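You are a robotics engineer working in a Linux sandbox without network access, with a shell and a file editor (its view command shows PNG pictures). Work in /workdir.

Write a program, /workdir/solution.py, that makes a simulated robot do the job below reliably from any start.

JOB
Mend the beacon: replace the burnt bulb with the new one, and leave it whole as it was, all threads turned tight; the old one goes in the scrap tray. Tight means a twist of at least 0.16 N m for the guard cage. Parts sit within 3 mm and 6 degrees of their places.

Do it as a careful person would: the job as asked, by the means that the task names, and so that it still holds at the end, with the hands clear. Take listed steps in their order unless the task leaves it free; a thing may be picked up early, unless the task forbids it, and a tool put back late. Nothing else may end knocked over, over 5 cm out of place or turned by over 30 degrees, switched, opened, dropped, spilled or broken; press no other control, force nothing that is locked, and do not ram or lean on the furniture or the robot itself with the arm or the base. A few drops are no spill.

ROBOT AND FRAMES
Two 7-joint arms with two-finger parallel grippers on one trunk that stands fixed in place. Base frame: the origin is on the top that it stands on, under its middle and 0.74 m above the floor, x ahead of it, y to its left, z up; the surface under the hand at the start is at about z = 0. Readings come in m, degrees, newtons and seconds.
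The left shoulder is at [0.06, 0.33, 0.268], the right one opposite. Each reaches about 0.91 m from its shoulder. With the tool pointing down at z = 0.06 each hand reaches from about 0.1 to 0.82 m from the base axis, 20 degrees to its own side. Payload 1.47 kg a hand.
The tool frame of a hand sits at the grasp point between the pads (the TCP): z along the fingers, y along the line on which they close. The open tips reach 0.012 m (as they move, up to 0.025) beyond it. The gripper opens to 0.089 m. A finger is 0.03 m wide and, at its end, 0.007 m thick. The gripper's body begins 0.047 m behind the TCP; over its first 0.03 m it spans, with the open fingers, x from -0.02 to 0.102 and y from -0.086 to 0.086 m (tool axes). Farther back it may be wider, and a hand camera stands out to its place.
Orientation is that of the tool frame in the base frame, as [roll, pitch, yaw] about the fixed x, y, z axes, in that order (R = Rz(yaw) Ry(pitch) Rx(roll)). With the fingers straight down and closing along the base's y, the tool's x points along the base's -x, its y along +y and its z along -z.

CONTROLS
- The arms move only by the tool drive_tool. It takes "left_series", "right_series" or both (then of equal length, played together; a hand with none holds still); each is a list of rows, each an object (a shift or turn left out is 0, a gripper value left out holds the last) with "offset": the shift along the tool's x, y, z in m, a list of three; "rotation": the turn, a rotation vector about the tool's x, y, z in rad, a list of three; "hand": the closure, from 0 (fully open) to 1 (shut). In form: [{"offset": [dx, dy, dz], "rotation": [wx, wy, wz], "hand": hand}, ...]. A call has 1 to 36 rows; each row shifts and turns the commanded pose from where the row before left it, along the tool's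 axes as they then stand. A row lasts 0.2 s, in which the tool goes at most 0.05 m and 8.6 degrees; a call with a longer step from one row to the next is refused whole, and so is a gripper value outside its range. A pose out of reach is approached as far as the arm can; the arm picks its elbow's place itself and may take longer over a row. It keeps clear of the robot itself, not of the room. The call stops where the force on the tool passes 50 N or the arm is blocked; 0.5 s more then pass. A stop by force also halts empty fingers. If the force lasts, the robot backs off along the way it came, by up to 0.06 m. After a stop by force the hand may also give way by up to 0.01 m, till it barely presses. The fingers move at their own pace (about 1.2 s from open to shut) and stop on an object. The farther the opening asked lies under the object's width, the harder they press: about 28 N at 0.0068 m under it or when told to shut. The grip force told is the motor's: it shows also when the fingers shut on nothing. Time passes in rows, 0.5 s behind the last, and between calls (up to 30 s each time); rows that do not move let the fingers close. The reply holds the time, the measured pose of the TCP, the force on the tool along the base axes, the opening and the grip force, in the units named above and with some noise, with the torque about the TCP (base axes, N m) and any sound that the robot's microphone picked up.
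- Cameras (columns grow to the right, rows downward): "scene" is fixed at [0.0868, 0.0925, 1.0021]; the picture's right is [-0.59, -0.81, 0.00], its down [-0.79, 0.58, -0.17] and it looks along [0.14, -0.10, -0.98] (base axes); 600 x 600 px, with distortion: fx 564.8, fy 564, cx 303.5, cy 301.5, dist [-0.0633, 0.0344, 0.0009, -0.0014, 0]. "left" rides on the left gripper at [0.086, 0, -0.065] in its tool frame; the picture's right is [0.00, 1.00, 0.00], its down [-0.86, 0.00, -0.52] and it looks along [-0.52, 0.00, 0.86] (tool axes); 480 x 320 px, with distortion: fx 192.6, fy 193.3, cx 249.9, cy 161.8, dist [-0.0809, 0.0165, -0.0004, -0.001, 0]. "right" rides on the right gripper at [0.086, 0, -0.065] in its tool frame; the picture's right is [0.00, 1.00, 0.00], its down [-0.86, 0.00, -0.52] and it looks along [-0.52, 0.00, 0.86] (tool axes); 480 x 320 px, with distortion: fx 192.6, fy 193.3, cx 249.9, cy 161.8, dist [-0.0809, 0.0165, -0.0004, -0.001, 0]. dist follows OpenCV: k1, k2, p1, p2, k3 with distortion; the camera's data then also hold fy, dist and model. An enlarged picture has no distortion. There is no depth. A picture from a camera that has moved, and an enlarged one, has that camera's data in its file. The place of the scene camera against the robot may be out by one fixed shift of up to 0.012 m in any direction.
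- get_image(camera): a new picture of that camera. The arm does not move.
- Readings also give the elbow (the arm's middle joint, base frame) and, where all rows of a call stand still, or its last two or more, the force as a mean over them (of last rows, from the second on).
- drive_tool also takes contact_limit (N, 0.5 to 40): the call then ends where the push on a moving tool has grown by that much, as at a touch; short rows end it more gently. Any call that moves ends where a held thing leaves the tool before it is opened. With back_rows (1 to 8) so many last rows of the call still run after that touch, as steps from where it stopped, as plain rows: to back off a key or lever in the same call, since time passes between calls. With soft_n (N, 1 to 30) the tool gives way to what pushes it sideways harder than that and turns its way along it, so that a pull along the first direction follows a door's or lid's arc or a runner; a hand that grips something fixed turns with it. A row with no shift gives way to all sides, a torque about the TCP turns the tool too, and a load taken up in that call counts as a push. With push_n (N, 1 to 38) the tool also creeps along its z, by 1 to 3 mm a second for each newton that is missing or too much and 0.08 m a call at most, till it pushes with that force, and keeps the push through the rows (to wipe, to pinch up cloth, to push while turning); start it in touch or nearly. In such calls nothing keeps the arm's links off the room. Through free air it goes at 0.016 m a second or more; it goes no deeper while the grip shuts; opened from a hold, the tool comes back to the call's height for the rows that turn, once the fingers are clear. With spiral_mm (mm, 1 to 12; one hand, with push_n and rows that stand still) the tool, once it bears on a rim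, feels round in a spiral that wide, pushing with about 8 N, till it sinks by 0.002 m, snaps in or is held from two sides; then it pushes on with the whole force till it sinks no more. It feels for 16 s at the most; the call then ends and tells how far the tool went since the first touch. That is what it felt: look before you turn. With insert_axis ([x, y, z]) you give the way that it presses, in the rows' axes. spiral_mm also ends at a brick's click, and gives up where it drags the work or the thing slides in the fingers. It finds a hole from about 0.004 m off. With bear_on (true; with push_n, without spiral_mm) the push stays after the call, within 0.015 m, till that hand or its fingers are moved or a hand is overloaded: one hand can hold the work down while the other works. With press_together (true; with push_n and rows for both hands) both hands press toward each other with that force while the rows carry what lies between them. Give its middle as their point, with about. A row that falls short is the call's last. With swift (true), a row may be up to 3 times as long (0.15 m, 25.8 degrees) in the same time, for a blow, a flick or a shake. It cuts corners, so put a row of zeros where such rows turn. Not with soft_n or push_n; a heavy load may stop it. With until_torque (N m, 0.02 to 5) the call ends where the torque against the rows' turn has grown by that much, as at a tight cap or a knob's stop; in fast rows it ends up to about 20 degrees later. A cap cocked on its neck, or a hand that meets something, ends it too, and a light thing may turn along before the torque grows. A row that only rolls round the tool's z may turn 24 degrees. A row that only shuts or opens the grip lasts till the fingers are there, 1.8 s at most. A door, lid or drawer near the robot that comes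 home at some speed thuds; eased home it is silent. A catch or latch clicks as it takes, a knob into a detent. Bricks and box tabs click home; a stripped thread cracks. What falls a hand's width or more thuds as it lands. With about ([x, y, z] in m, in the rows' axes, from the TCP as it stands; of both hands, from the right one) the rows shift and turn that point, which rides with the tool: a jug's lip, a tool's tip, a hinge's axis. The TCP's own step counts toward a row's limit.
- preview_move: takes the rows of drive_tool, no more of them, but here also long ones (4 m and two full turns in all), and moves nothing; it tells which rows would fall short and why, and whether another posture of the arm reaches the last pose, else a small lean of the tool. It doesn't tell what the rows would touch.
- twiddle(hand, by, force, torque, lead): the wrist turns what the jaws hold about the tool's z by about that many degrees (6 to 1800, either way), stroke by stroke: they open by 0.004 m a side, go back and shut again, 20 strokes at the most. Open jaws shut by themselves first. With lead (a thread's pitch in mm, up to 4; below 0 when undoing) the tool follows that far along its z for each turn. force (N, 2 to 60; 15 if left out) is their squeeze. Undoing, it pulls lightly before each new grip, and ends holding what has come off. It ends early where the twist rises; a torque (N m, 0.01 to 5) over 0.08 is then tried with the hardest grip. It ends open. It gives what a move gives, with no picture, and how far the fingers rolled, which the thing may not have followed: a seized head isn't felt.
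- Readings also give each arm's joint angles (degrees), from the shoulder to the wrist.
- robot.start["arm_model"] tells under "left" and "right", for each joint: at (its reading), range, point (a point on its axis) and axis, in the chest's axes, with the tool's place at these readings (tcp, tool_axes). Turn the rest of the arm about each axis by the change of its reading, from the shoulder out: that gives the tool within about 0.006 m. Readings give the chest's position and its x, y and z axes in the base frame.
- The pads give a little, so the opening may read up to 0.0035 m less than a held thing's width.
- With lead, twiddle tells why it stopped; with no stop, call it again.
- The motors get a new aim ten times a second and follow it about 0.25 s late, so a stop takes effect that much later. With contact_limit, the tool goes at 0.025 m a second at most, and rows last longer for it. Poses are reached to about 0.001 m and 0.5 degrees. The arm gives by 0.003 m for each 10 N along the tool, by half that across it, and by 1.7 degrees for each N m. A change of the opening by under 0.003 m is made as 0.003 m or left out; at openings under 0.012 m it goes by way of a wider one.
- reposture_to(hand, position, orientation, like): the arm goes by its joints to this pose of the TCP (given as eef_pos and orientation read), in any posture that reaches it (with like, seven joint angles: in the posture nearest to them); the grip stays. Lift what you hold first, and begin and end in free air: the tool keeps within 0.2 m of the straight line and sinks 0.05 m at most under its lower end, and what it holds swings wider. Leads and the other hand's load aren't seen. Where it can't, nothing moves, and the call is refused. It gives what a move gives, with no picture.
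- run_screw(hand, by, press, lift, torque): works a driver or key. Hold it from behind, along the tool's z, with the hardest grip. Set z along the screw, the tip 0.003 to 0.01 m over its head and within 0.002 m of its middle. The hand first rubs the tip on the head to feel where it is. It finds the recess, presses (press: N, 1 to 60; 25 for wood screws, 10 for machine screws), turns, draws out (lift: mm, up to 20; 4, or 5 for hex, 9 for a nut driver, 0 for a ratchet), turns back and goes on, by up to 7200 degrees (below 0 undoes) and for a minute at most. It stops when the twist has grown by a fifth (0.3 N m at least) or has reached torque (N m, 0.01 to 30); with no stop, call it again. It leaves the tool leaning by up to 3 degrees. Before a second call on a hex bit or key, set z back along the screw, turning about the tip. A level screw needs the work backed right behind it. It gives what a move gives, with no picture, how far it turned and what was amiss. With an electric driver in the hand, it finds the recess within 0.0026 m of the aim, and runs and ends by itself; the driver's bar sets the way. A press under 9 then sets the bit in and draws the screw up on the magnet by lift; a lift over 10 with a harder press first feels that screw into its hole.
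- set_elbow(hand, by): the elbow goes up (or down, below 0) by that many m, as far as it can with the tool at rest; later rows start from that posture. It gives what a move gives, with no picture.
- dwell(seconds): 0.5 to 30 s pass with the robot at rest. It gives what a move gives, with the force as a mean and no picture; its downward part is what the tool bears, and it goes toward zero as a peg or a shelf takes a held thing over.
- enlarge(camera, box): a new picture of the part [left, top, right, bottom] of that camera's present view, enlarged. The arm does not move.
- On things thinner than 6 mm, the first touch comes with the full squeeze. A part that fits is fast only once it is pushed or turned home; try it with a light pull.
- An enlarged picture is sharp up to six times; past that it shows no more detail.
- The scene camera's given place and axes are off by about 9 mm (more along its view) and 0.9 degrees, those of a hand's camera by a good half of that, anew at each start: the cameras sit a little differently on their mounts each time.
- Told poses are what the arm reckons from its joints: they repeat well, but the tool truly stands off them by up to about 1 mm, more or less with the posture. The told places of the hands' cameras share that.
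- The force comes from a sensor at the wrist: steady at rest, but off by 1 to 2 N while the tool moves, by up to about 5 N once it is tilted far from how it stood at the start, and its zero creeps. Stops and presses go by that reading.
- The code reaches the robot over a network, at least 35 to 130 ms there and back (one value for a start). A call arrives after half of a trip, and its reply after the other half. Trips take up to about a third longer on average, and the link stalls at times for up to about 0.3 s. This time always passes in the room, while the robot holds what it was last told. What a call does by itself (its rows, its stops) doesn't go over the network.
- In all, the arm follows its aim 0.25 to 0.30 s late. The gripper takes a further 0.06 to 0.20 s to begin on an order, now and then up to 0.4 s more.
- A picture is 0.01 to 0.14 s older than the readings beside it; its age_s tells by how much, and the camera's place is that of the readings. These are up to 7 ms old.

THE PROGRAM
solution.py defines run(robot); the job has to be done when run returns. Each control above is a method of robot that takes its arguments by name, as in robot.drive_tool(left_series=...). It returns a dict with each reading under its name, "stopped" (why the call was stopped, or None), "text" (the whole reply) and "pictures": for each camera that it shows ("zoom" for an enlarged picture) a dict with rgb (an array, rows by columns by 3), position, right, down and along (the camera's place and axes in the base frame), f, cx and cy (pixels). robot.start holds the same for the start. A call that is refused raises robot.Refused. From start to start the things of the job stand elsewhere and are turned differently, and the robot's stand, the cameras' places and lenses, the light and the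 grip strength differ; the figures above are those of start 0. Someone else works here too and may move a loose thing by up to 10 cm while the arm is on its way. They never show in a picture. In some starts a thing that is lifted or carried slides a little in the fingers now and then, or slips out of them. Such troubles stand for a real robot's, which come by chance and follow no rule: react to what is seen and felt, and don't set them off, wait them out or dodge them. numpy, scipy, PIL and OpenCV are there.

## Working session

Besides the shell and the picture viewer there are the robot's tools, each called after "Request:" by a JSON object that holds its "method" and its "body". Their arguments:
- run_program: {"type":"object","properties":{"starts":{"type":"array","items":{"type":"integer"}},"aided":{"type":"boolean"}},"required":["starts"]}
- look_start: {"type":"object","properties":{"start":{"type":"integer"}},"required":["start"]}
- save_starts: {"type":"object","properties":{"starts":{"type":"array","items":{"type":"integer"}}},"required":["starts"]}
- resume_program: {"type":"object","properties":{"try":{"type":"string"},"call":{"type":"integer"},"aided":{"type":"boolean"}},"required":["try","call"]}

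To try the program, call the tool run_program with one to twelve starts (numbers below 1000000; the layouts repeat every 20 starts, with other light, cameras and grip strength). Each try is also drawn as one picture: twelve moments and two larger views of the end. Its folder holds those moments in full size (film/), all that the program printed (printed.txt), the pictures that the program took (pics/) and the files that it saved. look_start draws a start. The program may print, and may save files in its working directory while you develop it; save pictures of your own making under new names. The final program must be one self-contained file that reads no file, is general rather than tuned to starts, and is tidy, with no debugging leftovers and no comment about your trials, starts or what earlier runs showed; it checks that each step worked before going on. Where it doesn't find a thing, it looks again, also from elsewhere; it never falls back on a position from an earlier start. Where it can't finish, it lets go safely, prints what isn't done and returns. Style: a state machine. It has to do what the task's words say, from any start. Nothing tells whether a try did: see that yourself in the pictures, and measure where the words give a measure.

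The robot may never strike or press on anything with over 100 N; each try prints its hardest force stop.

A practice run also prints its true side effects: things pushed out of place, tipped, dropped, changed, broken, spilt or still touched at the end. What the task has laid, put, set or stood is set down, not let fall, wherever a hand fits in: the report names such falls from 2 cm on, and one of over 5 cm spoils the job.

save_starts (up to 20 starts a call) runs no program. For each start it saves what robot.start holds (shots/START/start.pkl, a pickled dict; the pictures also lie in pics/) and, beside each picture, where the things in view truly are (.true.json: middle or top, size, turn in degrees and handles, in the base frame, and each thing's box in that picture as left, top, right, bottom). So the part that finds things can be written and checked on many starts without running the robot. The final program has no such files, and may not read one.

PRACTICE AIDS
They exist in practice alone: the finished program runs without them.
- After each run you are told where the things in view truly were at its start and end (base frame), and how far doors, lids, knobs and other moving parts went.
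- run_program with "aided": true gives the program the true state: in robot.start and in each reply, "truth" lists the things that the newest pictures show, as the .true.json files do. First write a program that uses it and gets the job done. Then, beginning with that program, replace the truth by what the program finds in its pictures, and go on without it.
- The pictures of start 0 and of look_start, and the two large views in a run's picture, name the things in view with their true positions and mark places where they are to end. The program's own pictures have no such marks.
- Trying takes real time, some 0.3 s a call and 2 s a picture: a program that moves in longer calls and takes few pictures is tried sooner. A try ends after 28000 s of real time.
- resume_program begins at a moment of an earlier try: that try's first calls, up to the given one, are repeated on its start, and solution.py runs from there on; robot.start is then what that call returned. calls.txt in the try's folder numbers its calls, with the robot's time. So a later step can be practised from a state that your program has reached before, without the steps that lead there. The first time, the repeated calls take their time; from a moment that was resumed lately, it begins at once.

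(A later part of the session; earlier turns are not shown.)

```bash
cd /workdir; cat src/e_arm.py src/f_plan.py
```

```text
# ---------------------------------------------------------------- the arm

WIDEST = 0.0888
DOWN = frame(rotation=np.diag([-1.0, 1.0, -1.0]))
HAND_BOXES = np.array([((0.02, -0.022, -0.1), (0.102, 0.022, -0.047)),      # camera
                       ((-0.042, -0.06, -0.2), (0.042, 0.06, -0.08)),       # gripper body
                       ((-0.11, -0.11, -0.26), (0.11, 0.11, -0.2))])        # wrist


class Interrupted(Exception):
    """A move was stopped unexpectedly, or the held part is gone."""


def hand_pose(position, yaw, swing=np.zeros(3)):
    """The fingers down at this yaw, then swung by a rotation vector."""
    return twist(np.r_[position, swing]) @ turned("z", yaw) @ DOWN


def yaw_and_swing(pose):
    swing = unit(np.cross(pose[:3, 2], UP)) * np.radians(180 - tilt(pose))
    return bearing(-(twist(np.r_[0, 0, 0, -swing]) @ pose)[:2, 0]), swing


def gap(a, b):
    """The distance and the angle between two poses."""
    return np.linalg.norm(a[:3, 3] - b[:3, 3]), np.degrees(Rotation.from_matrix(a[:3, :3].T @ b[:3, :3]).magnitude())


def way(start, goal, step, turn=None):
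    """Poses that lead from start to goal in a straight line; turn is the change of yaw, if not the shortest."""
    (yaw, swing), (end_yaw, end_swing) = yaw_and_swing(start), yaw_and_swing(goal)
    turn = wrap(end_yaw - yaw) if turn is None else turn
    rows = max(1, gap(start, goal)[0] / step, (abs(turn) + np.degrees(np.linalg.norm(end_swing - swing))) / 7.5)
    return [hand_pose(start[:3, 3] + s * (goal[:3, 3] - start[:3, 3]), yaw + s * turn, swing + s * (end_swing - swing))
            for s in between(0, 1, 1 / rows)[1:]]


def arc(start, goal, step, turn, pivot):
    """Like way(), but level and swinging round the pivot."""
    ends = [(pose[:3, 3] - pivot) * (1, 1, 0) for pose in (start, goal)]
    (near, far), sweep = np.linalg.norm(ends, axis=1), wrap(bearing(ends[1]) - bearing(ends[0]))
    length = np.hypot(far - near, max(near, far) * np.radians(sweep))
    poses = way(start, goal, step * (gap(start, goal)[0] + MM) / (length + MM), turn)
    return [frame(start[:3, 3] - ends[0] + apply(turned("z", s * sweep), unit(ends[0])) * (near + s * (far - near)),
                  pose[:3, :3]) for s, pose in zip(np.linspace(0, 1, len(poses) + 1)[1:], poses)]


def as_rows(poses):
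    steps = [inverse(a) @ b for a, b in zip(poses, poses[1:])]
    return [{"offset": step[:3, 3].round(8).tolist(),
             "rotation": Rotation.from_matrix(step[:3, :3]).as_rotvec().round(8).tolist()} for step in steps]


@functools.lru_cache
def hand_points(opening):
    """Points that fill the hand, in the tool frame."""
    boxes = np.vstack([finger_boxes(opening), HAND_BOXES])
    return np.vstack([grid(*(between(a, b, 0.008 if high[2] > -0.02 else 0.02) for a, b in zip(low, high)))
                      for low, high in boxes])


class Arm:
    """One arm with its gripper and camera. `aim` is the pose that it was last sent to."""

    def __init__(self, robot, side):
        self.robot, self.side, self.reply = robot, side, robot.start
        self.shoulder = np.add(robot.start["chest position"], robot.start["arm_model"][side]["point"][0])
        self.first_posture = list(self.read("joint angles"))
        self.aim, self.opening, self.squeezing = self.pose, WIDEST, False
        self.lens = robot.start["pictures"][side]
        self.camera = inverse(self.pose) @ camera_pose(self.lens)
        self.mount, self.grey, self.beacon = np.eye(4), None, None

    def read(self, name):
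        return self.reply[f"{self.side}_{name}"]

    @property
    def pose(self):
        return frame(self.read("eef_pos"), Rotation.from_euler("xyz", self.read("orientation"), True).as_matrix())

    @property
    def wrist(self):
        """The last joint's angle, which grows with the hand's yaw."""
        return self.read("joint angles")[6]

    @property
    def twist(self):
        return self.read("wrist_torque")[2]

    def holds(self):
        return self.squeezing and self.read("gripper_width") > self.opening + 0.002

    def turn_to(self, goal):
        """The change of yaw that takes the hand to the goal with the wrist within its range, and its angle there."""
        here, there = (bearing(apply(pose, (0, 0, -0.25)) - self.shoulder) for pose in (self.aim, goal))
        change = wrap(yaw_and_swing(goal)[0] - yaw_and_swing(self.aim)[0])
        wrist = self.wrist + change - wrap(there - here)
        return change + wrap(wrist) - wrist, wrap(wrist)

    def reaches(self, poses):
        rows = as_rows([self.aim] + poses[::-1 - len(poses) // 30][::-1])
        return "every row is in reach" in self.robot.preview_move(**{f"{self.side}_series": rows})["text"]

    def _drive(self, poses, **stops):
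        """Runs through the poses; gives whether one of the stops ended the move."""
        for first in range(0, len(poses), 36):
            start, batch = self.aim, poses[first:first + 36]
            self.reply = self.robot.drive_tool(**{f"{self.side}_series": as_rows([start] + batch)}, **stops)
            self.aim, stopped = batch[-1], self.reply["stopped"]
            dropped = self.squeezing and (not self.holds() or "left the tool" in str(stopped))
            felt = bool(stopped and stops and not dropped)
            if "push_n" in stops or felt:
                line = start[:3, 2] if "push_n" in stops else unit(self.aim[:3, 3] - start[:3, 3])
                self.aim = shifted(self.aim, line * ((self.pose - self.aim)[:3, 3] @ line))
            if (stopped and not (felt and "contact_limit" in stops)) or not self._arrives():
                self.aim = self.pose
            if dropped:
                self.squeezing = False
                raise Interrupted("the part has left the fingers")
            if stopped and not felt:
                raise Interrupted(stopped)
            if felt:
                return True
        return False

    def _arrives(self):
        """Gives a lagging arm time to catch up with its aim; gives whether it has."""
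        for _ in range(4):
            if np.less(gap(self.aim, self.pose), (0.0017, 1)).all():
                break
            self.reply = self.robot.dwell(seconds=0.5)
        return np.less(gap(self.aim, self.pose), (0.004, 3)).all()

    def follow(self, poses):
        """Runs through the poses and comes to rest."""
        self._drive(poses + poses[-1:] * 2)

    def move(self, goal, step=0.02):
        self.follow(way(self.aim, goal, step))

    def feel(self, goal, force, step=0.0025):
        """Moves slowly until the push has grown by the force; gives whether it has."""
        return self._drive(way(self.aim, goal, step), contact_limit=force)

    def roll(self, degrees, rise=0.0, step=20, **stops):
        """Turns a hand that points down anticlockwise, as seen from above."""
        motion = -np.array([0, 0, rise, 0, 0, np.radians(degrees)])
        return self._drive([self.aim @ twist(s * motion) for s in between(0, 1, step / max(abs(degrees), 1))[1:]],
                           **stops)

    def back_off(self, distance):
        self.move(self.aim @ frame((0, 0, -distance)), 0.012)

    def set_opening(self, opening):
        if opening != self.opening:
            self.reply = self.robot.drive_tool(**{f"{self.side}_series": [{"hand": 1 - opening / WIDEST}]})
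        self.opening, self.squeezing = opening, False

    def squeeze(self, width):
        """Shuts on a thing of about this width; gives whether it is between the jaws."""
        self.set_opening(width - 0.009)
        self.squeezing = -0.004 < self.read("gripper_width") - width < 0.005
        return self.squeezing

    def ease_posture(self):
        """Goes back toward the first posture, with the tool in free air."""
        try:
            self.reply = self.robot.reposture_to(hand=self.side, position=self.read("eef_pos"),
                                                 orientation=self.read("orientation"), like=self.first_posture)
            self.aim = self.pose
        except self.robot.Refused:
            pass

    def look(self, point=None, half=None):
        """A view of all that the camera sees, or of what lies within `half` of the point."""
        size = np.array(self.lens["rgb"].shape[1::-1])
        box = np.r_[0, 0, size]
        if point is not None:
            x, y, depth = apply(inverse(self.pose @ self.camera @ self.mount), point)
            ray, depth = np.array([x, y]) / max(depth, 0.03), max(depth, 0.03)
            bend = 1 + np.polyval(np.r_[self.lens["dist"][1::-1], 0], min(ray @ ray, 2))
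            centre = np.clip(self.lens["f"] * ray * bend + (self.lens["cx"], self.lens["cy"]), 20, size - 20)
            reach = self.lens["f"] * half / depth * size / size[1]
            box = np.r_[np.maximum(centre - reach, 0), np.minimum(centre + reach, size)]
        picture = self.robot.enlarge(camera=self.side, box=box.round().astype(int).tolist())["pictures"]["zoom"]
        tool = camera_pose(picture) @ inverse(self.camera)
        view = View(picture, self.mount, tool, self.read("gripper_width"), self.grey)
        self.grey = view.grey
        return view


# ---------------------------------------------------------------- where the hand may go

GAP = 0.022             # how much wider than a part the jaws open
STANDOFF = 0.075        # from where the hand looks at a part before it takes it
LOWEST_FLIGHT = 0.11    # above anything loose, wherever it may have been moved
MAX_LEAN = 62

Option = collections.namedtuple("Option", "cost hover pose")


def stops(costs_and_poses):
    return [Option(cost, pose, pose) for cost, pose in costs_and_poses]


def vantages(arm, spot, height):
    """Poses from which the camera looks down on the spot, or on a place near it."""
    options, out = [], (spot - arm.shoulder) * (1, 1, 0)
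    for pull in (0, 0.06, 0.12, 0.2):
        eye = spot * (1, 1, 0) + unit(out) * np.clip(0.42 - np.linalg.norm(out), -pull, pull) + height * UP
        for yaw in range(-150, 181, 30):
            pose = turned("z", yaw) @ DOWN @ turned("y", 20)
            options.append((abs(yaw) + 1000 * pull, shifted(pose, eye - (pose @ arm.camera)[:3, 3])))
    return stops(options)


def grasps(part, to_stand):
    """Ways to take a part. One that is not upright is best taken so that the hand can stand it up."""
    if tilt(part.pose) < 35:
        spins, swings, lifts = range(90, 450, 60 if part.sides else 20), [0], [0]
    else:
        spins, swings = bearing(part.pose[2]) + np.array([0, 180]), range(-90, 91, 15)
        lifts = between(0, 0.012, 0.003)
    options = []
    for spin, swing, lift in grid(spins, swings, lifts):
        height = part.floor + 0.012 * np.cos(np.radians(swing)) + 0.015 * abs(np.sin(np.radians(swing)))
        pinch = part.pose @ turned("z", spin) @ frame(height * UP) @ DOWN @ turned("y", swing)
        pose = shifted(pinch @ frame((0, 0, 0.012 - finger_reach(part.width))), lift * UP)
        lean, hand = 180 - tilt(pose), apply(inverse(part.pose) @ pose, hand_points(part.width))
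        awkward = to_stand and (abs(swing) > MAX_LEAN or hand[:, 2].min() < 0.006)
        if lean < MAX_LEAN:
            cost = lean + abs(swing) * to_stand + 8000 * lift + 500 * awkward
            options.append(Option(cost, pose @ frame((0, 0, -STANDOFF)), pose))
    return options


def parking_spots(arm, bench, near):
    """Free places on the table as (cost, point), the best first."""
    spots = grid(between(0.18, 0.62, 0.02), span(0.62, 0.02), [0])
    spots = spots[(np.abs(apart(spots, arm.shoulder) - 0.45) < 0.17) & (apart(spots, arm.shoulder * (1, -1, 1)) > 0.28)]
    room = cKDTree(np.vstack([thing.points()[:, :2] for thing in bench.things()])).query(spots[:, :2])[0]
    costs = 1000 * (apart(spots, near) + 2.5 * np.maximum(0, 0.11 - room))
    return [(costs[k], spots[k]) for k in np.argsort(costs) if room[k] > 0.06][:12]


def placings(arm, part, hold, spots, hover, home_yaw=None):
    """Ways to set a held part down on one of the (cost, point) spots, with its foot first brought to `hover`.

    It is stood up if the hold allows, else laid with its head to the arm. With home_yaw it goes back as it was.
    """
    swing, options = np.degrees(np.arctan2(hold[0, 2], -hold[2, 2])), []
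    for lying in (False, True):
        lean = swing - np.copysign(part.lying, swing) if lying else swing
        hand = DOWN @ turned("y", lean if abs(lean) > 2 else 0)
        yaw = 0 if home_yaw is None else home_yaw - bearing((hand @ hold)[:3, 0])
        for spin in range(-180, 180, 30 if home_yaw is None else 60) if abs(lean) < MAX_LEAN else []:
            pose = turned("z", yaw + spin) @ hand
            base = np.r_[part.middle(pose @ hold)[:2], part.points(pose @ hold)[:, 2].min()]
            base = base if lying else (pose @ hold)[:3, 3]
            for cost, spot in spots:
                if lying:
                    cost += 400 + 2 * angle_between((pose @ hold)[:3, 2], (arm.shoulder - spot) * (1, 1, 0))
                elif home_yaw is not None and not part.sides:
                    cost += abs(spin)
                down = shifted(pose, spot - base)
                options.append(Option(cost, shifted(down, (hover - spot[2]) * UP), down))
    return options


class Pilot:
    """Takes the working hand, with the points of its load, from place to place."""

    def __init__(self, arm, bench):
        self.arm, self.bench = arm, bench
        self.load, self.blocked = np.zeros((0, 3)), []

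    def route(self, goal):
        """Poses that lead up, over all things, and down to the goal."""
        arm, heights = self.arm, self.bench.heights(0.016)
        body, turn = np.vstack([hand_points(arm.opening), self.load]), arm.turn_to(goal)[0]
        level, step = max(arm.aim[2, 3], goal[2, 3]), 0.02 if len(self.load) else 0.035
        across = arc(at_height(arm.aim, level), at_height(goal, level), step, turn, arm.shoulder)
        level += max(0, *(max(0.03 - heights.clearance(points), LOWEST_FLIGHT - points[:, 2].min())
                          for points in (apply(pose, body) for pose in across)))
        across = [at_height(pose, level) for pose in across]
        return way(arm.aim, at_height(arm.aim, level), step) + across + way(across[-1], goal, step)

    def choose(self, options, part=None):
        """The cheapest option that leaves the hand room, also to open round the part, and is in reach; or None."""
        arm, ranked = self.arm, []
        close, wide = (self.bench.heights(margin, but=part) for margin in (0.004, 0.016))
        hand = hand_points(arm.opening)
        if part is not None:
            hand = hand_points(part.width + GAP) + (finger_reach(part.width) - finger_reach(part.width + GAP)) * UP
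        for option in options:
            (turn, wrist), points = arm.turn_to(option.hover), apply(option.pose, hand)
            out = apply(option.hover, (0, 0, -0.25)) - arm.shoulder
            strain = max(0, np.linalg.norm(out) - 0.64, 0.22 - np.hypot(*out[:2]))
            tried = sum(np.less(gap(option.pose, pose), (0.015, 25)).all() for pose in self.blocked)
            if abs(wrist) < 160 and close.clearance(points) > 0.002:
                cost = (option.cost + abs(turn) / 3 + 3 * max(0, abs(wrist) - 135) + 3000 * strain
                        + 70 * (wide.clearance(points) < 0.002) + 100 * tried)
                ranked.append((-cost, option))
        return next((option for _, option in best(ranked, 12)
                     if arm.reaches(self.route(option.hover) + way(option.hover, option.pose, 0.05))), None)

    def go(self, options, part=None):
        """Travels to the hover of the best option; gives that option, or None if there is none."""
        option = self.choose(options, part)
        if option:
            self.arm.follow(self.route(option.hover))
        return option

    def stand_over(self, spot, height=0.42):
        return self.go(vantages(self.arm, np.asarray(spot), height))

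    def two_views(self, point):
        """Close views of a point from two sides, as far as they can be had."""
        views, yaws = [], np.arange(0, 360, 20)
        for _ in range(2):
            if self.go(stops((1000 * z, hand_pose(point + z * UP, yaw)) for z, yaw in grid([0.11, 0.17], yaws))):
                views.append(self.arm.look(point, 0.075))
                yaws = yaws[np.abs(wrap(yaws - yaw_and_swing(self.arm.aim)[0])) > 90]
        return views

    def park(self):
        """Leaves the bench to the other arm."""
        place = (0.42, np.copysign(0.58, self.arm.shoulder[1]), 0.36)
        return self.go(stops((0, hand_pose(place, yaw)) for yaw in range(0, 360, 30)))
```

```bash
cd /workdir; cat src/g_job.py; cat dev/harness.py
```

```text
# ---------------------------------------------------------------- the job

TIGHT, TIGHTEN_TO = 0.19, 0.26      # N m: the least twist that is accepted for the cage, and that aimed at
STROKE = 140                        # the wrist turns this far to either side
MAX_MOVES, MAX_UPSETS = 45, 12
LOOKOUTS = np.array([(0.3, 0.08, 0), (0.42, 0.3, 0), (0.3, -0.15, 0), (0.45, 0.05, 0), (0.3, 0.5, 0), (0.3, -0.4, 0)])


class Goal(enum.Enum):
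    TABLE, TRAY, SOCKET, TIGHTEN = range(4)


class Job:
    """The state machine: each state is a method that returns the next state, or None at the end."""

    def __init__(self, robot):
        self.bench = Bench()
        self.pilot, self.idle = (Pilot(Arm(robot, side), self.bench) for side in ("left", "right"))
        self.part, self.goal = None, None       # the move in hand
        self.hold, self.place = None, None      # the part's pose in the fingers, and where it is to be set down
        self.doubted = {}                       # parts that have to be looked for, with the poses to try first
        self.twist = None                       # reached on the cage since it was last set on its thread
        self.moves = self.upsets = self.handovers = 0
        self.reviewed, self.trouble = False, None

    @property
    def arm(self):
        return self.pilot.arm

    def run(self):
        state = self.survey
        while state:
            try:
                state = state()
            except Interrupted as reason:
                state = self.upset(reason)

    # ---- getting to know the bench

    def survey(self):
        """Finds the beacon, from one lookout after another."""
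        bench = self.bench
        self.idle.park()
        for spot in LOOKOUTS:
            if self.pilot.stand_over(spot):
                likeness, pose = bench.find_flat(self.arm.look(), bench.beacon, range(-180, 0, 6))
                if likeness > LIKELY:
                    bench.beacon.pose = pose
                    for part in (bench.burnt, bench.collar, bench.dome, bench.cage):
                        part.pose = bench.socket(part.seat)
                    if self.calibrate():
                        return self.take_stock
        return self.give_up("the beacon was not found")

    def calibrate(self):
        """Measures the camera's mount and the beacon's pose from four sides; gives whether the views agree."""
        arm, centre, views = self.arm, self.bench.socket(0.04)[:3, 3], []
        for k, wrist in enumerate(np.copysign(1, arm.wrist) * np.array([135, 45, -45, -135])):
            pose = hand_pose(centre + (0.16, 0.21)[k % 2] * UP, 0)
            pose = pose @ turned("z", arm.turn_to(pose)[1] - wrist) @ frame((0, (0.03, -0.03)[k // 2], 0))
            if self.pilot.go(stops([(0, pose)])):
                views.append(arm.look(centre, 0.11))
        likeness, mount, pose = self.bench.calibrate(views) if len(views) > 2 else (0, None, None)
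        if likeness > SURE:
            arm.mount, arm.beacon = mount, pose
            self.bench.place_beacon(pose)
        return likeness > SURE

    def take_stock(self):
        """Finds the tray, the new bulb and the leaflet before anything is taken apart."""
        bench = self.bench
        self.locate_flat(bench.leaflet, range(-135, -44, 4), (0, -0.12, 0))
        if not self.locate_flat(bench.tray, range(0, 180, 6)):
            return self.give_up("the scrap tray was not found")
        self.doubted[bench.bulb] = None
        return self.decide

    def locate_flat(self, thing, yaws, side=(0, 0, 0)):
        """Looks for a thing until two views agree, the later from above the point `side` of its frame."""
        lookouts, pose = list(LOOKOUTS), thing.pose
        for _ in range(len(lookouts) + 3):
            if pose is None and not lookouts:
                break
            if self.pilot.stand_over(lookouts.pop(0) if pose is None else apply(pose, side)):
                likeness, found = self.bench.find_flat(self.arm.look(), thing, yaws)
                agreed = likeness > SURE and pose is not None and apart(found[:3, 3], pose[:3, 3]) < 0.015
                pose = found if likeness > LIKELY else None
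                if agreed:
                    thing.pose = pose
                    return True
        return False

    def search(self):
        """Looks for the part where it is expected, then round there, then all over the bench."""
        bench, part = self.bench, self.part
        expected, part.pose = self.doubted[part], None
        centre = bench.socket()[:3, 3] if expected is None else part.middle(expected)
        spots = [(centre, 0.15)] * (expected is not None)
        spots += [(spot, None) for spot in sorted(LOOKOUTS, key=lambda spot: apart(spot, centre))]
        for spot, half in spots:
            if not self.pilot.stand_over(spot):
                continue
            view = self.arm.look(spot, half) if half else self.arm.look()
            for tilts in ([0], [part.lying]):
                found = [pose for _, pose in bench.candidates(view, part, spot, half or 0.3, tilts)]
                if any(self.verify(part, pose) for pose in found):
                    del self.doubted[part]
                    if part is bench.burnt:
                        self.locate_flat(bench.tray, range(0, 180, 6))
                    return self.decide
        return self.give_up(f"the {part.name} was not found")

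    def verify(self, part, pose):
        """Looks closely whether the part is at this pose: from two sides, unless it plainly stands on the table."""
        bench, part.pose = self.bench, pose
        likeness, pose = bench.confirm(self.arm.look(part.middle(), 0.07), part)
        if likeness > LIKELY and not (likeness > SURE + 0.12 and tilt(pose) < 5 and pose[2, 3] < 0.006):
            views = self.pilot.two_views(part.middle(pose))
            likeness, pose = bench.pinpoint(views, part, pose) if views else (0, None)
        part.pose = None
        if likeness > SURE:
            bench.note(part, pose)
        return likeness > SURE

    # ---- choosing the next move

    def decide(self):
        bench = self.bench
        if self.trouble:
            return self.retire
        if self.doubted:
            self.part = next(iter(self.doubted))
            return self.search
        move = self.next_move()
        if move is None and not self.reviewed:
            self.reviewed = True
            return self.doubt(bench.burnt)
        if move is None:
            return self.retire
        self.moves += 1
        self.part, self.goal = move
        return self.approach if self.moves <= MAX_MOVES else self.give_up(f"the {self.part.name} could not be placed")

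    def next_move(self):
        """The part to take next and its goal, or None when the job is done."""
        bench = self.bench
        wanted, stack = [bench.bulb, bench.collar, bench.dome, bench.cage], bench.stack()
        if stack != wanted[:len(stack)]:
            return stack[-1], Goal.TRAY if stack[-1] is bench.burnt else Goal.TABLE
        if stack == wanted and bench.on_thread() and (self.twist is None or bench.seated(bench.cage)):
            if self.twist is None or self.twist < TIGHT:
                return bench.cage, Goal.TIGHTEN
        elif stack and not bench.seated(stack[-1]):
            return stack[-1], Goal.SOCKET
        if not bench.in_tray(bench.burnt):
            return bench.burnt, Goal.TRAY
        return None if stack == wanted else (wanted[len(stack)], Goal.SOCKET)

    def doubt(self, part, pose=None):
        """Has the part looked for before the next move."""
        self.doubted[part] = part.pose if pose is None else pose
        return self.decide

    def change_arm(self):
        """Hands the work to the other arm."""
        self.handovers += 1
        if self.handovers > 6 or not self.pilot.park():
            return self.give_up(f"neither hand can reach the {self.part.name}")
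        self.arm.ease_posture()
        self.pilot, self.idle = self.idle, self.pilot
        if self.arm.beacon is not None:
            self.bench.place_beacon(self.arm.beacon)
        elif not (self.pilot.stand_over(self.bench.socket()[:3, 3]) and self.arm.look() and self.calibrate()):
            return self.change_arm
        return self.decide

    # ---- taking a part

    def approach(self):
        """Goes over the part and looks, until the hand stands right for where the part now is."""
        arm, bench, part = self.arm, self.bench, self.part
        arm.set_opening(part.width + GAP)
        for looks in range(5):
            grasp = self.pilot.choose(grasps(part, self.goal is not Goal.TRAY), part)
            if grasp is None:
                return self.change_arm
            if looks and np.less(gap(arm.aim, grasp.hover), (0.008, 12)).all():
                arm.move(grasp.hover)
                self.place = grasp.pose
                return self.descend
            arm.follow(self.pilot.route(grasp.hover))
            likeness, pose = bench.confirm(arm.look(part.middle(), 0.065), part)
            if likeness < SURE:
                break
            bench.note(part, pose)
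        return self.doubt(part)

    def descend(self):
        """Brings the open jaws round the part, and shuts them if it is still there."""
        arm, bench, part = self.arm, self.bench, self.part
        if arm.feel(self.place, 5, 0.005):
            self.pilot.blocked.append(self.place)
            return self.withdraw
        if self.goal is Goal.TIGHTEN:
            return self.tighten
        if not bench.on_beacon(part):
            likeness, pose = bench.between_jaws(arm.look(part.middle(), 0.06), part)
            if likeness < LIKELY + 0.1 or apart(part.middle(pose), part.middle()) > 0.004:
                return self.withdraw
        self.hold = inverse(arm.pose) @ part.pose
        self.hold[1, 3] -= part.middle(self.hold)[1]
        if part is bench.cage and bench.on_thread():
            return self.unscrew
        return self.lift if arm.squeeze(part.width) else self.withdraw

    def withdraw(self):
        """Leaves the part where it is, to look for it anew."""
        self.arm.set_opening(self.part.width + GAP)
        self.arm.back_off(STANDOFF)
        return self.doubt(self.part)

    def regrip(self, wrist):
        """Takes a new grip on the cage with the wrist at this angle; gives whether it holds."""
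        self.arm.set_opening(self.part.width + GAP)
        self.arm.roll(wrist - self.arm.wrist)
        return self.arm.squeeze(self.part.width)

    def unscrew(self):
        """Undoes the cage stroke by stroke until a light pull finds it free."""
        arm, rise = self.arm, self.part.pose[2, 3] - self.part.seat
        for _ in range(7):
            if not self.regrip(-STROKE):
                break
            lead = np.clip(THREAD + 0.5 * MM - rise, 0, PITCH * STROKE / 180)
            arm.roll(2 * STROKE, lead, 12)
            rise += lead
            if rise > THREAD:
                start = arm.aim
                if not arm.feel(shifted(start, 0.006 * UP), 8, 0.001):
                    return self.lift
                arm.move(start)
        return self.withdraw

    def lift(self):
        """Draws the part out and up, and looks how it sits in the fingers."""
        arm, bench, part = self.arm, self.bench, self.part
        was, inside, start = part.pose, bench.on_beacon(part), arm.aim
        part.pose = None
        rise = bench.top() + 0.015 - part.points(arm.pose @ self.hold)[:, 2].min() if inside else 0
        if arm.feel(shifted(start, max(rise, 0.03) * UP), 12, 0.005):
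            arm.feel(start, 15)
            part.pose = was
            return self.withdraw
        if part is bench.cage:
            self.twist = None
        self.see_hold()
        return self.carry

    def see_hold(self, half=0.06):
        """Measures the part's pose in the fingers; gives the view if the part was made out in it."""
        view = self.arm.look(self.part.middle(self.arm.pose @ self.hold) - 0.01 * UP, half)
        likeness, hold = self.bench.in_hand(view, self.part, self.hold)
        self.hold = hold if likeness > LIKELY else self.hold
        self.pilot.load = self.part.points(self.hold)
        return view if likeness > LIKELY else None

    # ---- setting it down

    def carry(self):
        """Carries the part over its goal. One that sits askew in the fingers is first stood on the table."""
        arm, bench, part = self.arm, self.bench, self.part
        if self.goal is Goal.SOCKET and tilt(self.hold) < 174:
            self.goal = Goal.TABLE
        if self.goal is Goal.SOCKET:
            options = placings(arm, part, self.hold, [(0, bench.socket(part.seat)[:3, 3])],
                               max(bench.top() + 0.03, LOWEST_FLIGHT), bearing(bench.beacon.pose[:3, 0]))
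        elif self.goal is Goal.TRAY:
            options = placings(arm, part, self.hold, [(0, apply(bench.tray.pose, 0.004 * UP))], LOWEST_FLIGHT)
        else:
            near = (arm.aim[:3, 3] + bench.socket()[:3, 3]) / 2
            options = placings(arm, part, self.hold, parking_spots(arm, bench, near), LOWEST_FLIGHT)
        option = self.pilot.go(options, part)
        if option:
            self.place = option.pose @ self.hold
            return self.aim_off
        if self.goal is Goal.TABLE:
            return self.give_up(f"there is no place to set the {part.name} down")
        self.goal = Goal.TABLE
        return self.carry

    def aim_off(self):
        """Looks at the held part and at its goal once more, as either may have moved on the way."""
        arm, bench, part = self.arm, self.bench, self.part
        view = self.see_hold(0.075)
        if angle_between((arm.aim @ self.hold)[:3, 2], self.place[:3, 2]) > 4:
            return self.retry_carry
        if self.goal is Goal.SOCKET and view:
            bench.sight_beacon(view, (part.shape, arm.pose @ self.hold))
            self.place[:3, 3] = bench.socket(part.seat + THREAD * (part is bench.cage))[:3, 3]
        elif self.goal is Goal.SOCKET:
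            self.goal = Goal.TABLE
            return self.carry
        elif self.goal is Goal.TRAY:
            likeness, pose = bench.find_flat(arm.look(), bench.tray, range(0, 180, 6))
            if likeness < LIKELY or apart(pose[:3, 3], bench.tray.pose[:3, 3]) > 0.015:
                self.locate_flat(bench.tray, range(0, 180, 6))
                return self.retry_carry
        return self.lower

    def retry_carry(self):
        self.moves += 1
        return self.carry if self.moves <= MAX_MOVES else self.give_up(f"the {self.part.name} could not be placed")

    def lower(self):
        """Lowers the part until it is felt to rest at its place; over the socket it feels round for the way in."""
        arm, part = self.arm, self.part
        slack = 0.003 if part is self.bench.cage and self.goal is Goal.SOCKET else 0.006

        def lacking():
            return self.place[:3, 3] - (arm.pose @ self.hold)[:3, 3]

        for k in range(13 if self.goal is Goal.SOCKET else 2):
            aside = (0.6 + 0.45 * np.ceil(k / 3)) * MM * np.array([np.cos(2.2 * k), np.sin(2.2 * k), 0]) * (k > 0)
            target = shifted(arm.aim, self.place[:3, 3] - (arm.aim @ self.hold)[:3, 3] + aside)
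            arm.move(at_height(target, arm.aim[2, 3]))
            touched = arm.feel(shifted(target, -0.008 * UP), 3)
            if touched and -lacking()[2] > slack:
                self.see_hold()
            if touched and -lacking()[2] < slack:
                return self.release
            arm.move(shifted(arm.aim, 0.004 * UP))
        return self.back_out

    def back_out(self):
        """The part does not go down: it is taken elsewhere, and what is in its way is looked at."""
        bench, arm = self.bench, self.arm
        self.pilot.blocked.append(self.place @ inverse(self.hold))
        arm.feel(shifted(arm.aim, max(0.03, bench.top() + 0.015 - (arm.pose @ self.hold)[2, 3]) * UP), 12, 0.005)
        if self.goal is Goal.SOCKET and bench.stack():
            self.doubt(bench.stack()[-1])
        self.goal = Goal.TABLE
        return self.retry_carry

    def release(self):
        """Lets go, backs off, and looks whether the part stayed where it was set."""
        arm, bench, part = self.arm, self.bench, self.part
        bench.note(part, arm.pose @ self.hold)
        self.pilot.load = np.zeros((0, 3))
        arm.set_opening(part.width + GAP)
        arm.back_off(STANDOFF)
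        return self.check

    def check(self):
        likeness, pose = self.bench.confirm(self.arm.look(self.part.middle(), 0.065), self.part)
        if likeness < SURE:
            return self.doubt(self.part)
        self.bench.note(self.part, pose)
        return self.decide

    def tighten(self):
        """Runs the cage down stroke by stroke, then turns it on in small steps until the twist is enough."""
        arm, self.twist = self.arm, 0.0
        for _ in range(7):
            if not self.regrip(STROKE):
                break
            zero = arm.twist
            if arm.roll(-2 * STROKE, step=12, push_n=4, until_torque=0.15):
                for _ in range(10):
                    arm.roll(-3)
                    self.twist = max(self.twist, arm.twist - zero)
                    if self.twist > TIGHTEN_TO:
                        break
            if self.twist > TIGHT:
                break
        self.part.pose = shifted(self.part.pose, (arm.aim - self.place)[2, 3] * UP)
        arm.set_opening(self.part.width + GAP)
        arm.back_off(STANDOFF)
        return self.check

    # ---- when things go wrong, and the end

    def upset(self, reason):
        """Gives the state that follows an interrupted move."""
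        self.upsets += 1
        if self.upsets > MAX_UPSETS + 3:
            return self.report
        return self.recover if self.upsets != MAX_UPSETS else self.give_up(str(reason))

    def recover(self):
        """Gets the hand up and free; a part that is no longer held has to be found again."""
        arm, part = self.arm, self.part
        if arm.holds() and part.pose is None:
            arm.move(shifted(arm.aim, 0.03 * UP), 0.01)
            self.goal = Goal.TABLE
            self.see_hold()
            return self.carry
        if part is not None and part not in self.doubted:
            self.doubt(part, arm.pose @ self.hold if part.pose is None else None)
            self.pilot.load = np.zeros((0, 3))
            arm.set_opening(part.width + GAP)
        arm.move(shifted(arm.aim, 0.05 * UP), 0.01)
        return self.decide if self.bench.tray.pose is not None else self.survey

    def give_up(self, reason):
        """Gives the state that leads to a safe stop: a held part is first carried to the table, if that can be."""
        first, self.trouble, self.goal = not self.trouble, self.trouble or reason, Goal.TABLE
        if not self.arm.holds():
            return self.retire
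        return self.carry if first else self.set_down_here

    def set_down_here(self):
        self.arm.feel(at_height(self.arm.aim, 0.02), 3)
        return self.release

    def retire(self):
        self.pilot.park()
        return self.report

    def report(self):
        bench = self.bench
        if not self.trouble:
            print(f"The beacon is mended; the cage was turned to {self.twist:.2f} N m.")
            return None
        known = bench.beacon.pose is not None
        left = [] if known and bench.tray.pose is not None and bench.in_tray(bench.burnt) else ["scrap the burnt bulb"]
        left += [f"fit the {part.name}" for part in bench.parts[1:] if not (bench.seated(bench.bulb) and bench.seated(part))]
        left += ["tighten the cage"] * ((self.twist or 0) < TIGHT)
        print(f"Stopped, as {self.trouble}. Not done: {', '.join(left) or 'the last check'}.")
        return None


def run(robot):
    Job(robot).run()


# ======================= dev harness (not part of the final program)
import pickle, time, traceback
_LOG = open('log.txt', 'w'); _SHOTS = []; _S = {'truth': {}, 'n': 0, 't': 0}
_NAMES = {'guard cage': 'guard cage', 'dome': 'beacon dome', 'holding collar': 'holding collar', 'burnt bulb': 'burnt bulb', 'new bulb': 'bulb', 'scrap tray': 'scrap tray', 'leaflet': 'leaflet'}
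def _log(*a): print(f"[{_S['n']:3d} {_S['t']:6.1f}]", *a, file=_LOG, flush=True)
def _v(x): return '(' + ' '.join(f'{1000*a:.1f}' for a in x) + ')'
def _p(thing, pose):
    if pose is None: return 'None'
    m = thing.middle(pose) if isinstance(thing, Part) else pose[:3, 3]
    s = f'{_v(m)} tilt {tilt(pose):.1f} yaw {bearing(pose[:3,0]):.0f}'
    t = _S['truth'].get(_NAMES.get(thing.name))
    if t: s += f" ERR {_v((m - t['centre'])[:3 if isinstance(thing, Part) else 2])} true tilt {t.get('tilt')} yaw {t.get('yaw')}"
    return s
class _Robot:
    def __init__(s, r): s._r = r; s.start = r.start; s.Refused = r.Refused
    def __getattr__(s, name):
        def call(**kw):
            r = getattr(s._r, name)(**kw); _S['n'] += 1; _S['t'] = r.get('t', _S['t'])
            if r.get('pictures') and name == 'enlarge':
                _S['truth'] = {t['name']: t for t in r.get('truth', []) if 'centre' in t}
            if name == 'preview_move':
                if 'every row is in reach' not in r['text']: _log('   preview:', r['text'][:160].replace('\n', ' '))
            elif name == 'dwell': _log('   dwell', _v(r['left_eef_pos']), _v(r['right_eef_pos']))
            elif name != 'enlarge':
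                h = 'left' if 'left_series' in kw or kw.get('hand') == 'left' else 'right'
                extra = [l[:110] for l in r['text'].split('\n') if not l.startswith(('left_', 'right_', 'chest', 't:', 'truth', 'left joints', 'right joints')) and l and l[:30] not in str(r['stopped'])]
                opts = {k: v for k, v in kw.items() if 'series' not in k}
                if r['stopped'] or extra or opts or _VERBOSE or _S.get('state') in ('unscrew', 'tighten'):
                    _log(f"   {h[0]} {len(kw.get(h+'_series', []))} {opts} p={_v(r[h+'_eef_pos'])} F={r[h+'_wrist_force']} Tz={r[h+'_wrist_torque'][2]} w={r[h+'_gripper_width']} j7={r[h+'_joint angles'][6]} {str(r['stopped'] or '')[:50]} {extra or ''}")
            return r
        return call
_VERBOSE = False
MAX_MOVES = 18
def _wrap(cls, name, show):
    f = getattr(cls, name)
    def g(self, *a, **k):
        t0 = time.process_time(); r = f(self, *a, **k)
        _log(f'  {name} #{len(_SHOTS)-1} {time.process_time()-t0:.1f}s', show(self, r, *a, **k)); return r
    setattr(cls, name, g)
_wrap(Bench, 'find_flat', lambda s, r, v, t, y: f'{t.name} {r[0]:.2f} {_p(t, r[1])}')
_wrap(Bench, 'confirm', lambda s, r, v, p: f'{p.name} {r[0]:.2f} {_p(p, r[1])}')
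_wrap(Bench, 'between_jaws', lambda s, r, v, p: f'{p.name} {r[0]:.2f} {_p(p, r[1])}')
_wrap(Bench, 'pinpoint', lambda s, r, v, p, q: f'{p.name} {r[0]:.2f} {_p(p, r[1])}')
_wrap(Bench, 'in_hand', lambda s, r, v, p, h: f'{p.name} {r[0]:.2f} hold {_v(r[1][:3,3])} swing {180-tilt(r[1]):.1f} | {_p(p, v.tool @ r[1])}')
_wrap(Bench, 'candidates', lambda s, r, v, p, *a: f'{p.name} {a[2]} ' + ' | '.join(f'{q:.2f} {_p(p, P)}' for q, P in r))
_wrap(Bench, 'calibrate', lambda s, r, v: f'{len(v)} views {r[0]:.2f} mount {_v(r[1][:3,3])} {np.degrees(Rotation.from_matrix(r[1][:3,:3]).as_rotvec()).round(2)} beacon {_p(s.beacon, r[2])}')
_wrap(Bench, 'sight_beacon', lambda s, r, *a: _p(s.beacon, s.beacon.pose))
_view_init = View.__init__
def _keep(self, picture, mount, tool, opening, grey=None):
    _view_init(self, picture, mount, tool, opening, grey)
    job = _S.get('job')
    _SHOTS.append(dict(picture=dict(picture), mount=mount, tool=tool, opening=opening, grey=self.grey, truth=_S['truth'], state=_S.get('state'),
                       poses={t.name: t.pose.copy() for t in job.bench.things()}, part=job.part and job.part.name, hold=None if job.hold is None else job.hold.copy()))
View.__init__ = _keep
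def _trace(name):
    f = getattr(Job, name)
    def g(self, *a):
        _S['state'] = name
        _log(name.upper(), self.part.name if self.part else '', self.goal.name if self.goal else '', self.arm.side, *a); return f(self, *a)
    setattr(Job, name, g)
for _n, _f in list(vars(Job).items()):
    if callable(_f) and _n not in ('__init__', 'run', 'next_move', 'see_hold', 'regrip', 'doubt', 'verify', 'locate_flat', 'decide'): _trace(_n)
def run(robot):
    job = _S['job'] = Job(_Robot(robot))
    try: job.run()
    except Exception: _log(traceback.format_exc()); raise
    finally:
        _log('END moves', job.moves, 'upsets', job.upsets, 'handovers', job.handovers, 'twist', job.twist, 'trouble', job.trouble, 'cpu', round(time.process_time()))
        pickle.dump(_SHOTS, open('shots.pkl', 'wb'))
```

```bash
cd /workdir; ls runs | tail -8; cat dev/brief.sh; cat dev/ed.py; grep -n "dwell" runs/018_start0/log.txt | head -60
```

```text
017_start1
017_start2
017_start3
018_start0
018_start1
018_start2
018_start3
019_start3
#!/bin/bash
# brief.sh RUN : condensed log
grep -vE "dwell|^\[.*\]    [lr] [0-9]+ \{\}|DESCEND|AIM_OFF|RELEASE|CHECK|LIFT|CARRY|LOWER|contact_limit': (5|12|8|3)\} .*[0-9]  $" /workdir/runs/$1/log.txt | sed -E 's/ true tilt/ tt/; s/stopped in row ([0-9]+) \((left|right) hand\):/STOP\1/; s/the force on the to//; s/contact_limit/cl/' | cut -c1-${2:-150}
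def sub(p,a,b):
    p='/workdir/src/'+p if '/' not in p else p
    s=open(p).read(); assert s.count(a)==1,(p,s.count(a),a); open(p,'w').write(s.replace(a,b))
def between(p,a,b,new):
    """replace from the start of a up to the start of b"""
    p='/workdir/src/'+p if '/' not in p else p
    s=open(p).read(); i=s.index(a); j=s.index(b,i+1); open(p,'w').write(s[:i]+new+s[j:])
29:[ 53  104.1]    dwell (289.8 50.2 170.0) (420.0 -579.6 359.9)
30:[ 54  105.2]    dwell (289.8 50.2 170.0) (420.0 -579.6 359.9)
31:[ 55  106.2]    dwell (289.8 50.2 170.0) (420.0 -579.6 359.9)
32:[ 56  107.3]    dwell (289.8 50.2 170.0) (420.0 -579.6 359.9)
35:[ 59  112.9]    dwell (290.2 50.2 171.1) (419.9 -579.6 359.9)
36:[ 60  114.0]    dwell (290.2 50.2 171.1) (419.9 -579.6 359.9)
37:[ 61  115.0]    dwell (290.2 50.2 171.1) (419.9 -579.6 359.9)
38:[ 62  116.0]    dwell (290.2 50.2 171.1) (419.9 -579.6 359.9)
41:[ 65  124.4]    dwell (290.3 50.5 173.3) (420.0 -579.6 359.9)
42:[ 66  125.5]    dwell (290.3 50.5 172.9) (420.0 -579.5 359.9)
43:[ 67  126.5]    dwell (290.3 50.5 172.9) (420.0 -579.5 359.9)
44:[ 68  127.6]    dwell (290.3 50.5 172.9) (420.0 -579.6 359.9)
46:[ 70  130.6]    dwell (290.0 50.7 179.5) (420.0 -579.6 359.9)
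47:[ 71  131.7]    dwell (290.0 50.7 179.5) (420.0 -579.6 359.9)
48:[ 72  132.7]    dwell (290.0 50.7 179.5) (420.0 -579.6 359.9)
49:[ 73  133.8]    dwell (290.0 50.7 179.5) (420.0 -579.6 359.9)
52:[ 75  138.4]    dwell (290.0 50.8 253.0) (420.0 -579.5 359.9)
53:[ 76  139.5]    dwell (290.0 50.7 253.0) (420.0 -579.5 359.9)
54:[ 77  140.5]    dwell (290.0 50.7 253.0) (420.0 -579.5 359.9)
55:[ 78  141.6]    dwell (290.0 50.8 253.0) (420.0 -579.5 359.9)
58:[ 82  149.1]    dwell (339.1 260.4 221.9) (420.0 -579.6 359.9)
59:[ 83  150.1]    dwell (339.1 260.4 221.9) (420.0 -579.6 359.9)
60:[ 84  151.2]    dwell (339.1 260.4 221.9) (420.0 -579.6 359.9)
61:[ 85  152.2]    dwell (339.1 260.4 221.9) (420.0 -579.6 359.9)
65:[ 88  155.6]    dwell (339.1 260.4 221.9) (420.0 -579.6 359.9)
66:[ 89  156.6]    dwell (339.1 260.4 221.9) (420.0 -579.6 359.9)
67:[ 90  157.7]    dwell (339.1 260.4 221.9) (420.0 -579.6 359.9)
68:[ 91  158.7]    dwell (339.1 260.4 221.9) (420.0 -579.6 359.9)
70:[ 93  167.6]    dwell (338.9 260.0 131.8) (420.0 -579.5 359.9)
71:[ 94  168.7]    dwell (338.9 260.0 131.8) (420.0 -579.5 359.9)
72:[ 95  169.7]    dwell (338.9 260.0 131.8) (420.0 -579.5 359.9)
73:[ 96  170.8]    dwell (338.9 260.0 131.8) (420.0 -579.5 359.9)
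90:[116  206.8]    dwell (440.5 1.1 77.5) (420.0 -579.5 359.9)
91:[117  207.9]    dwell (440.5 1.2 77.4) (420.0 -579.6 359.9)
92:[118  208.9]    dwell (440.5 1.2 77.4) (420.0 -579.6 359.9)
93:[119  210.0]    dwell (440.4 1.1 77.4) (420.0 -579.5 359.9)
232:[277  498.7]    dwell (289.2 49.6 162.5) (420.0 -579.5 359.9)
233:[278  499.7]    dwell (289.2 49.6 162.5) (420.0 -579.5 359.9)
244:[294  520.2]    dwell (301.0 -178.6 140.0) (420.0 -579.5 359.9)
245:[295  521.2]    dwell (301.0 -178.6 140.0) (420.0 -579.5 359.9)
246:[296  522.3]    dwell (301.0 -178.6 140.0) (420.0 -579.5 359.9)
247:[297  523.4]    dwell (301.0 -178.6 140.0) (420.0 -579.5 359.9)
251:[304  538.0]    dwell (417.9 579.7 359.9) (420.0 -579.5 359.9)
252:[305  539.0]    dwell (417.9 579.8 359.9) (420.0 -579.5 359.9)
253:[306  540.1]    dwell (417.9 579.7 359.9) (420.0 -579.5 359.9)
254:[307  541.1]    dwell (417.9 579.8 359.9) (420.0 -579.5 359.9)
```

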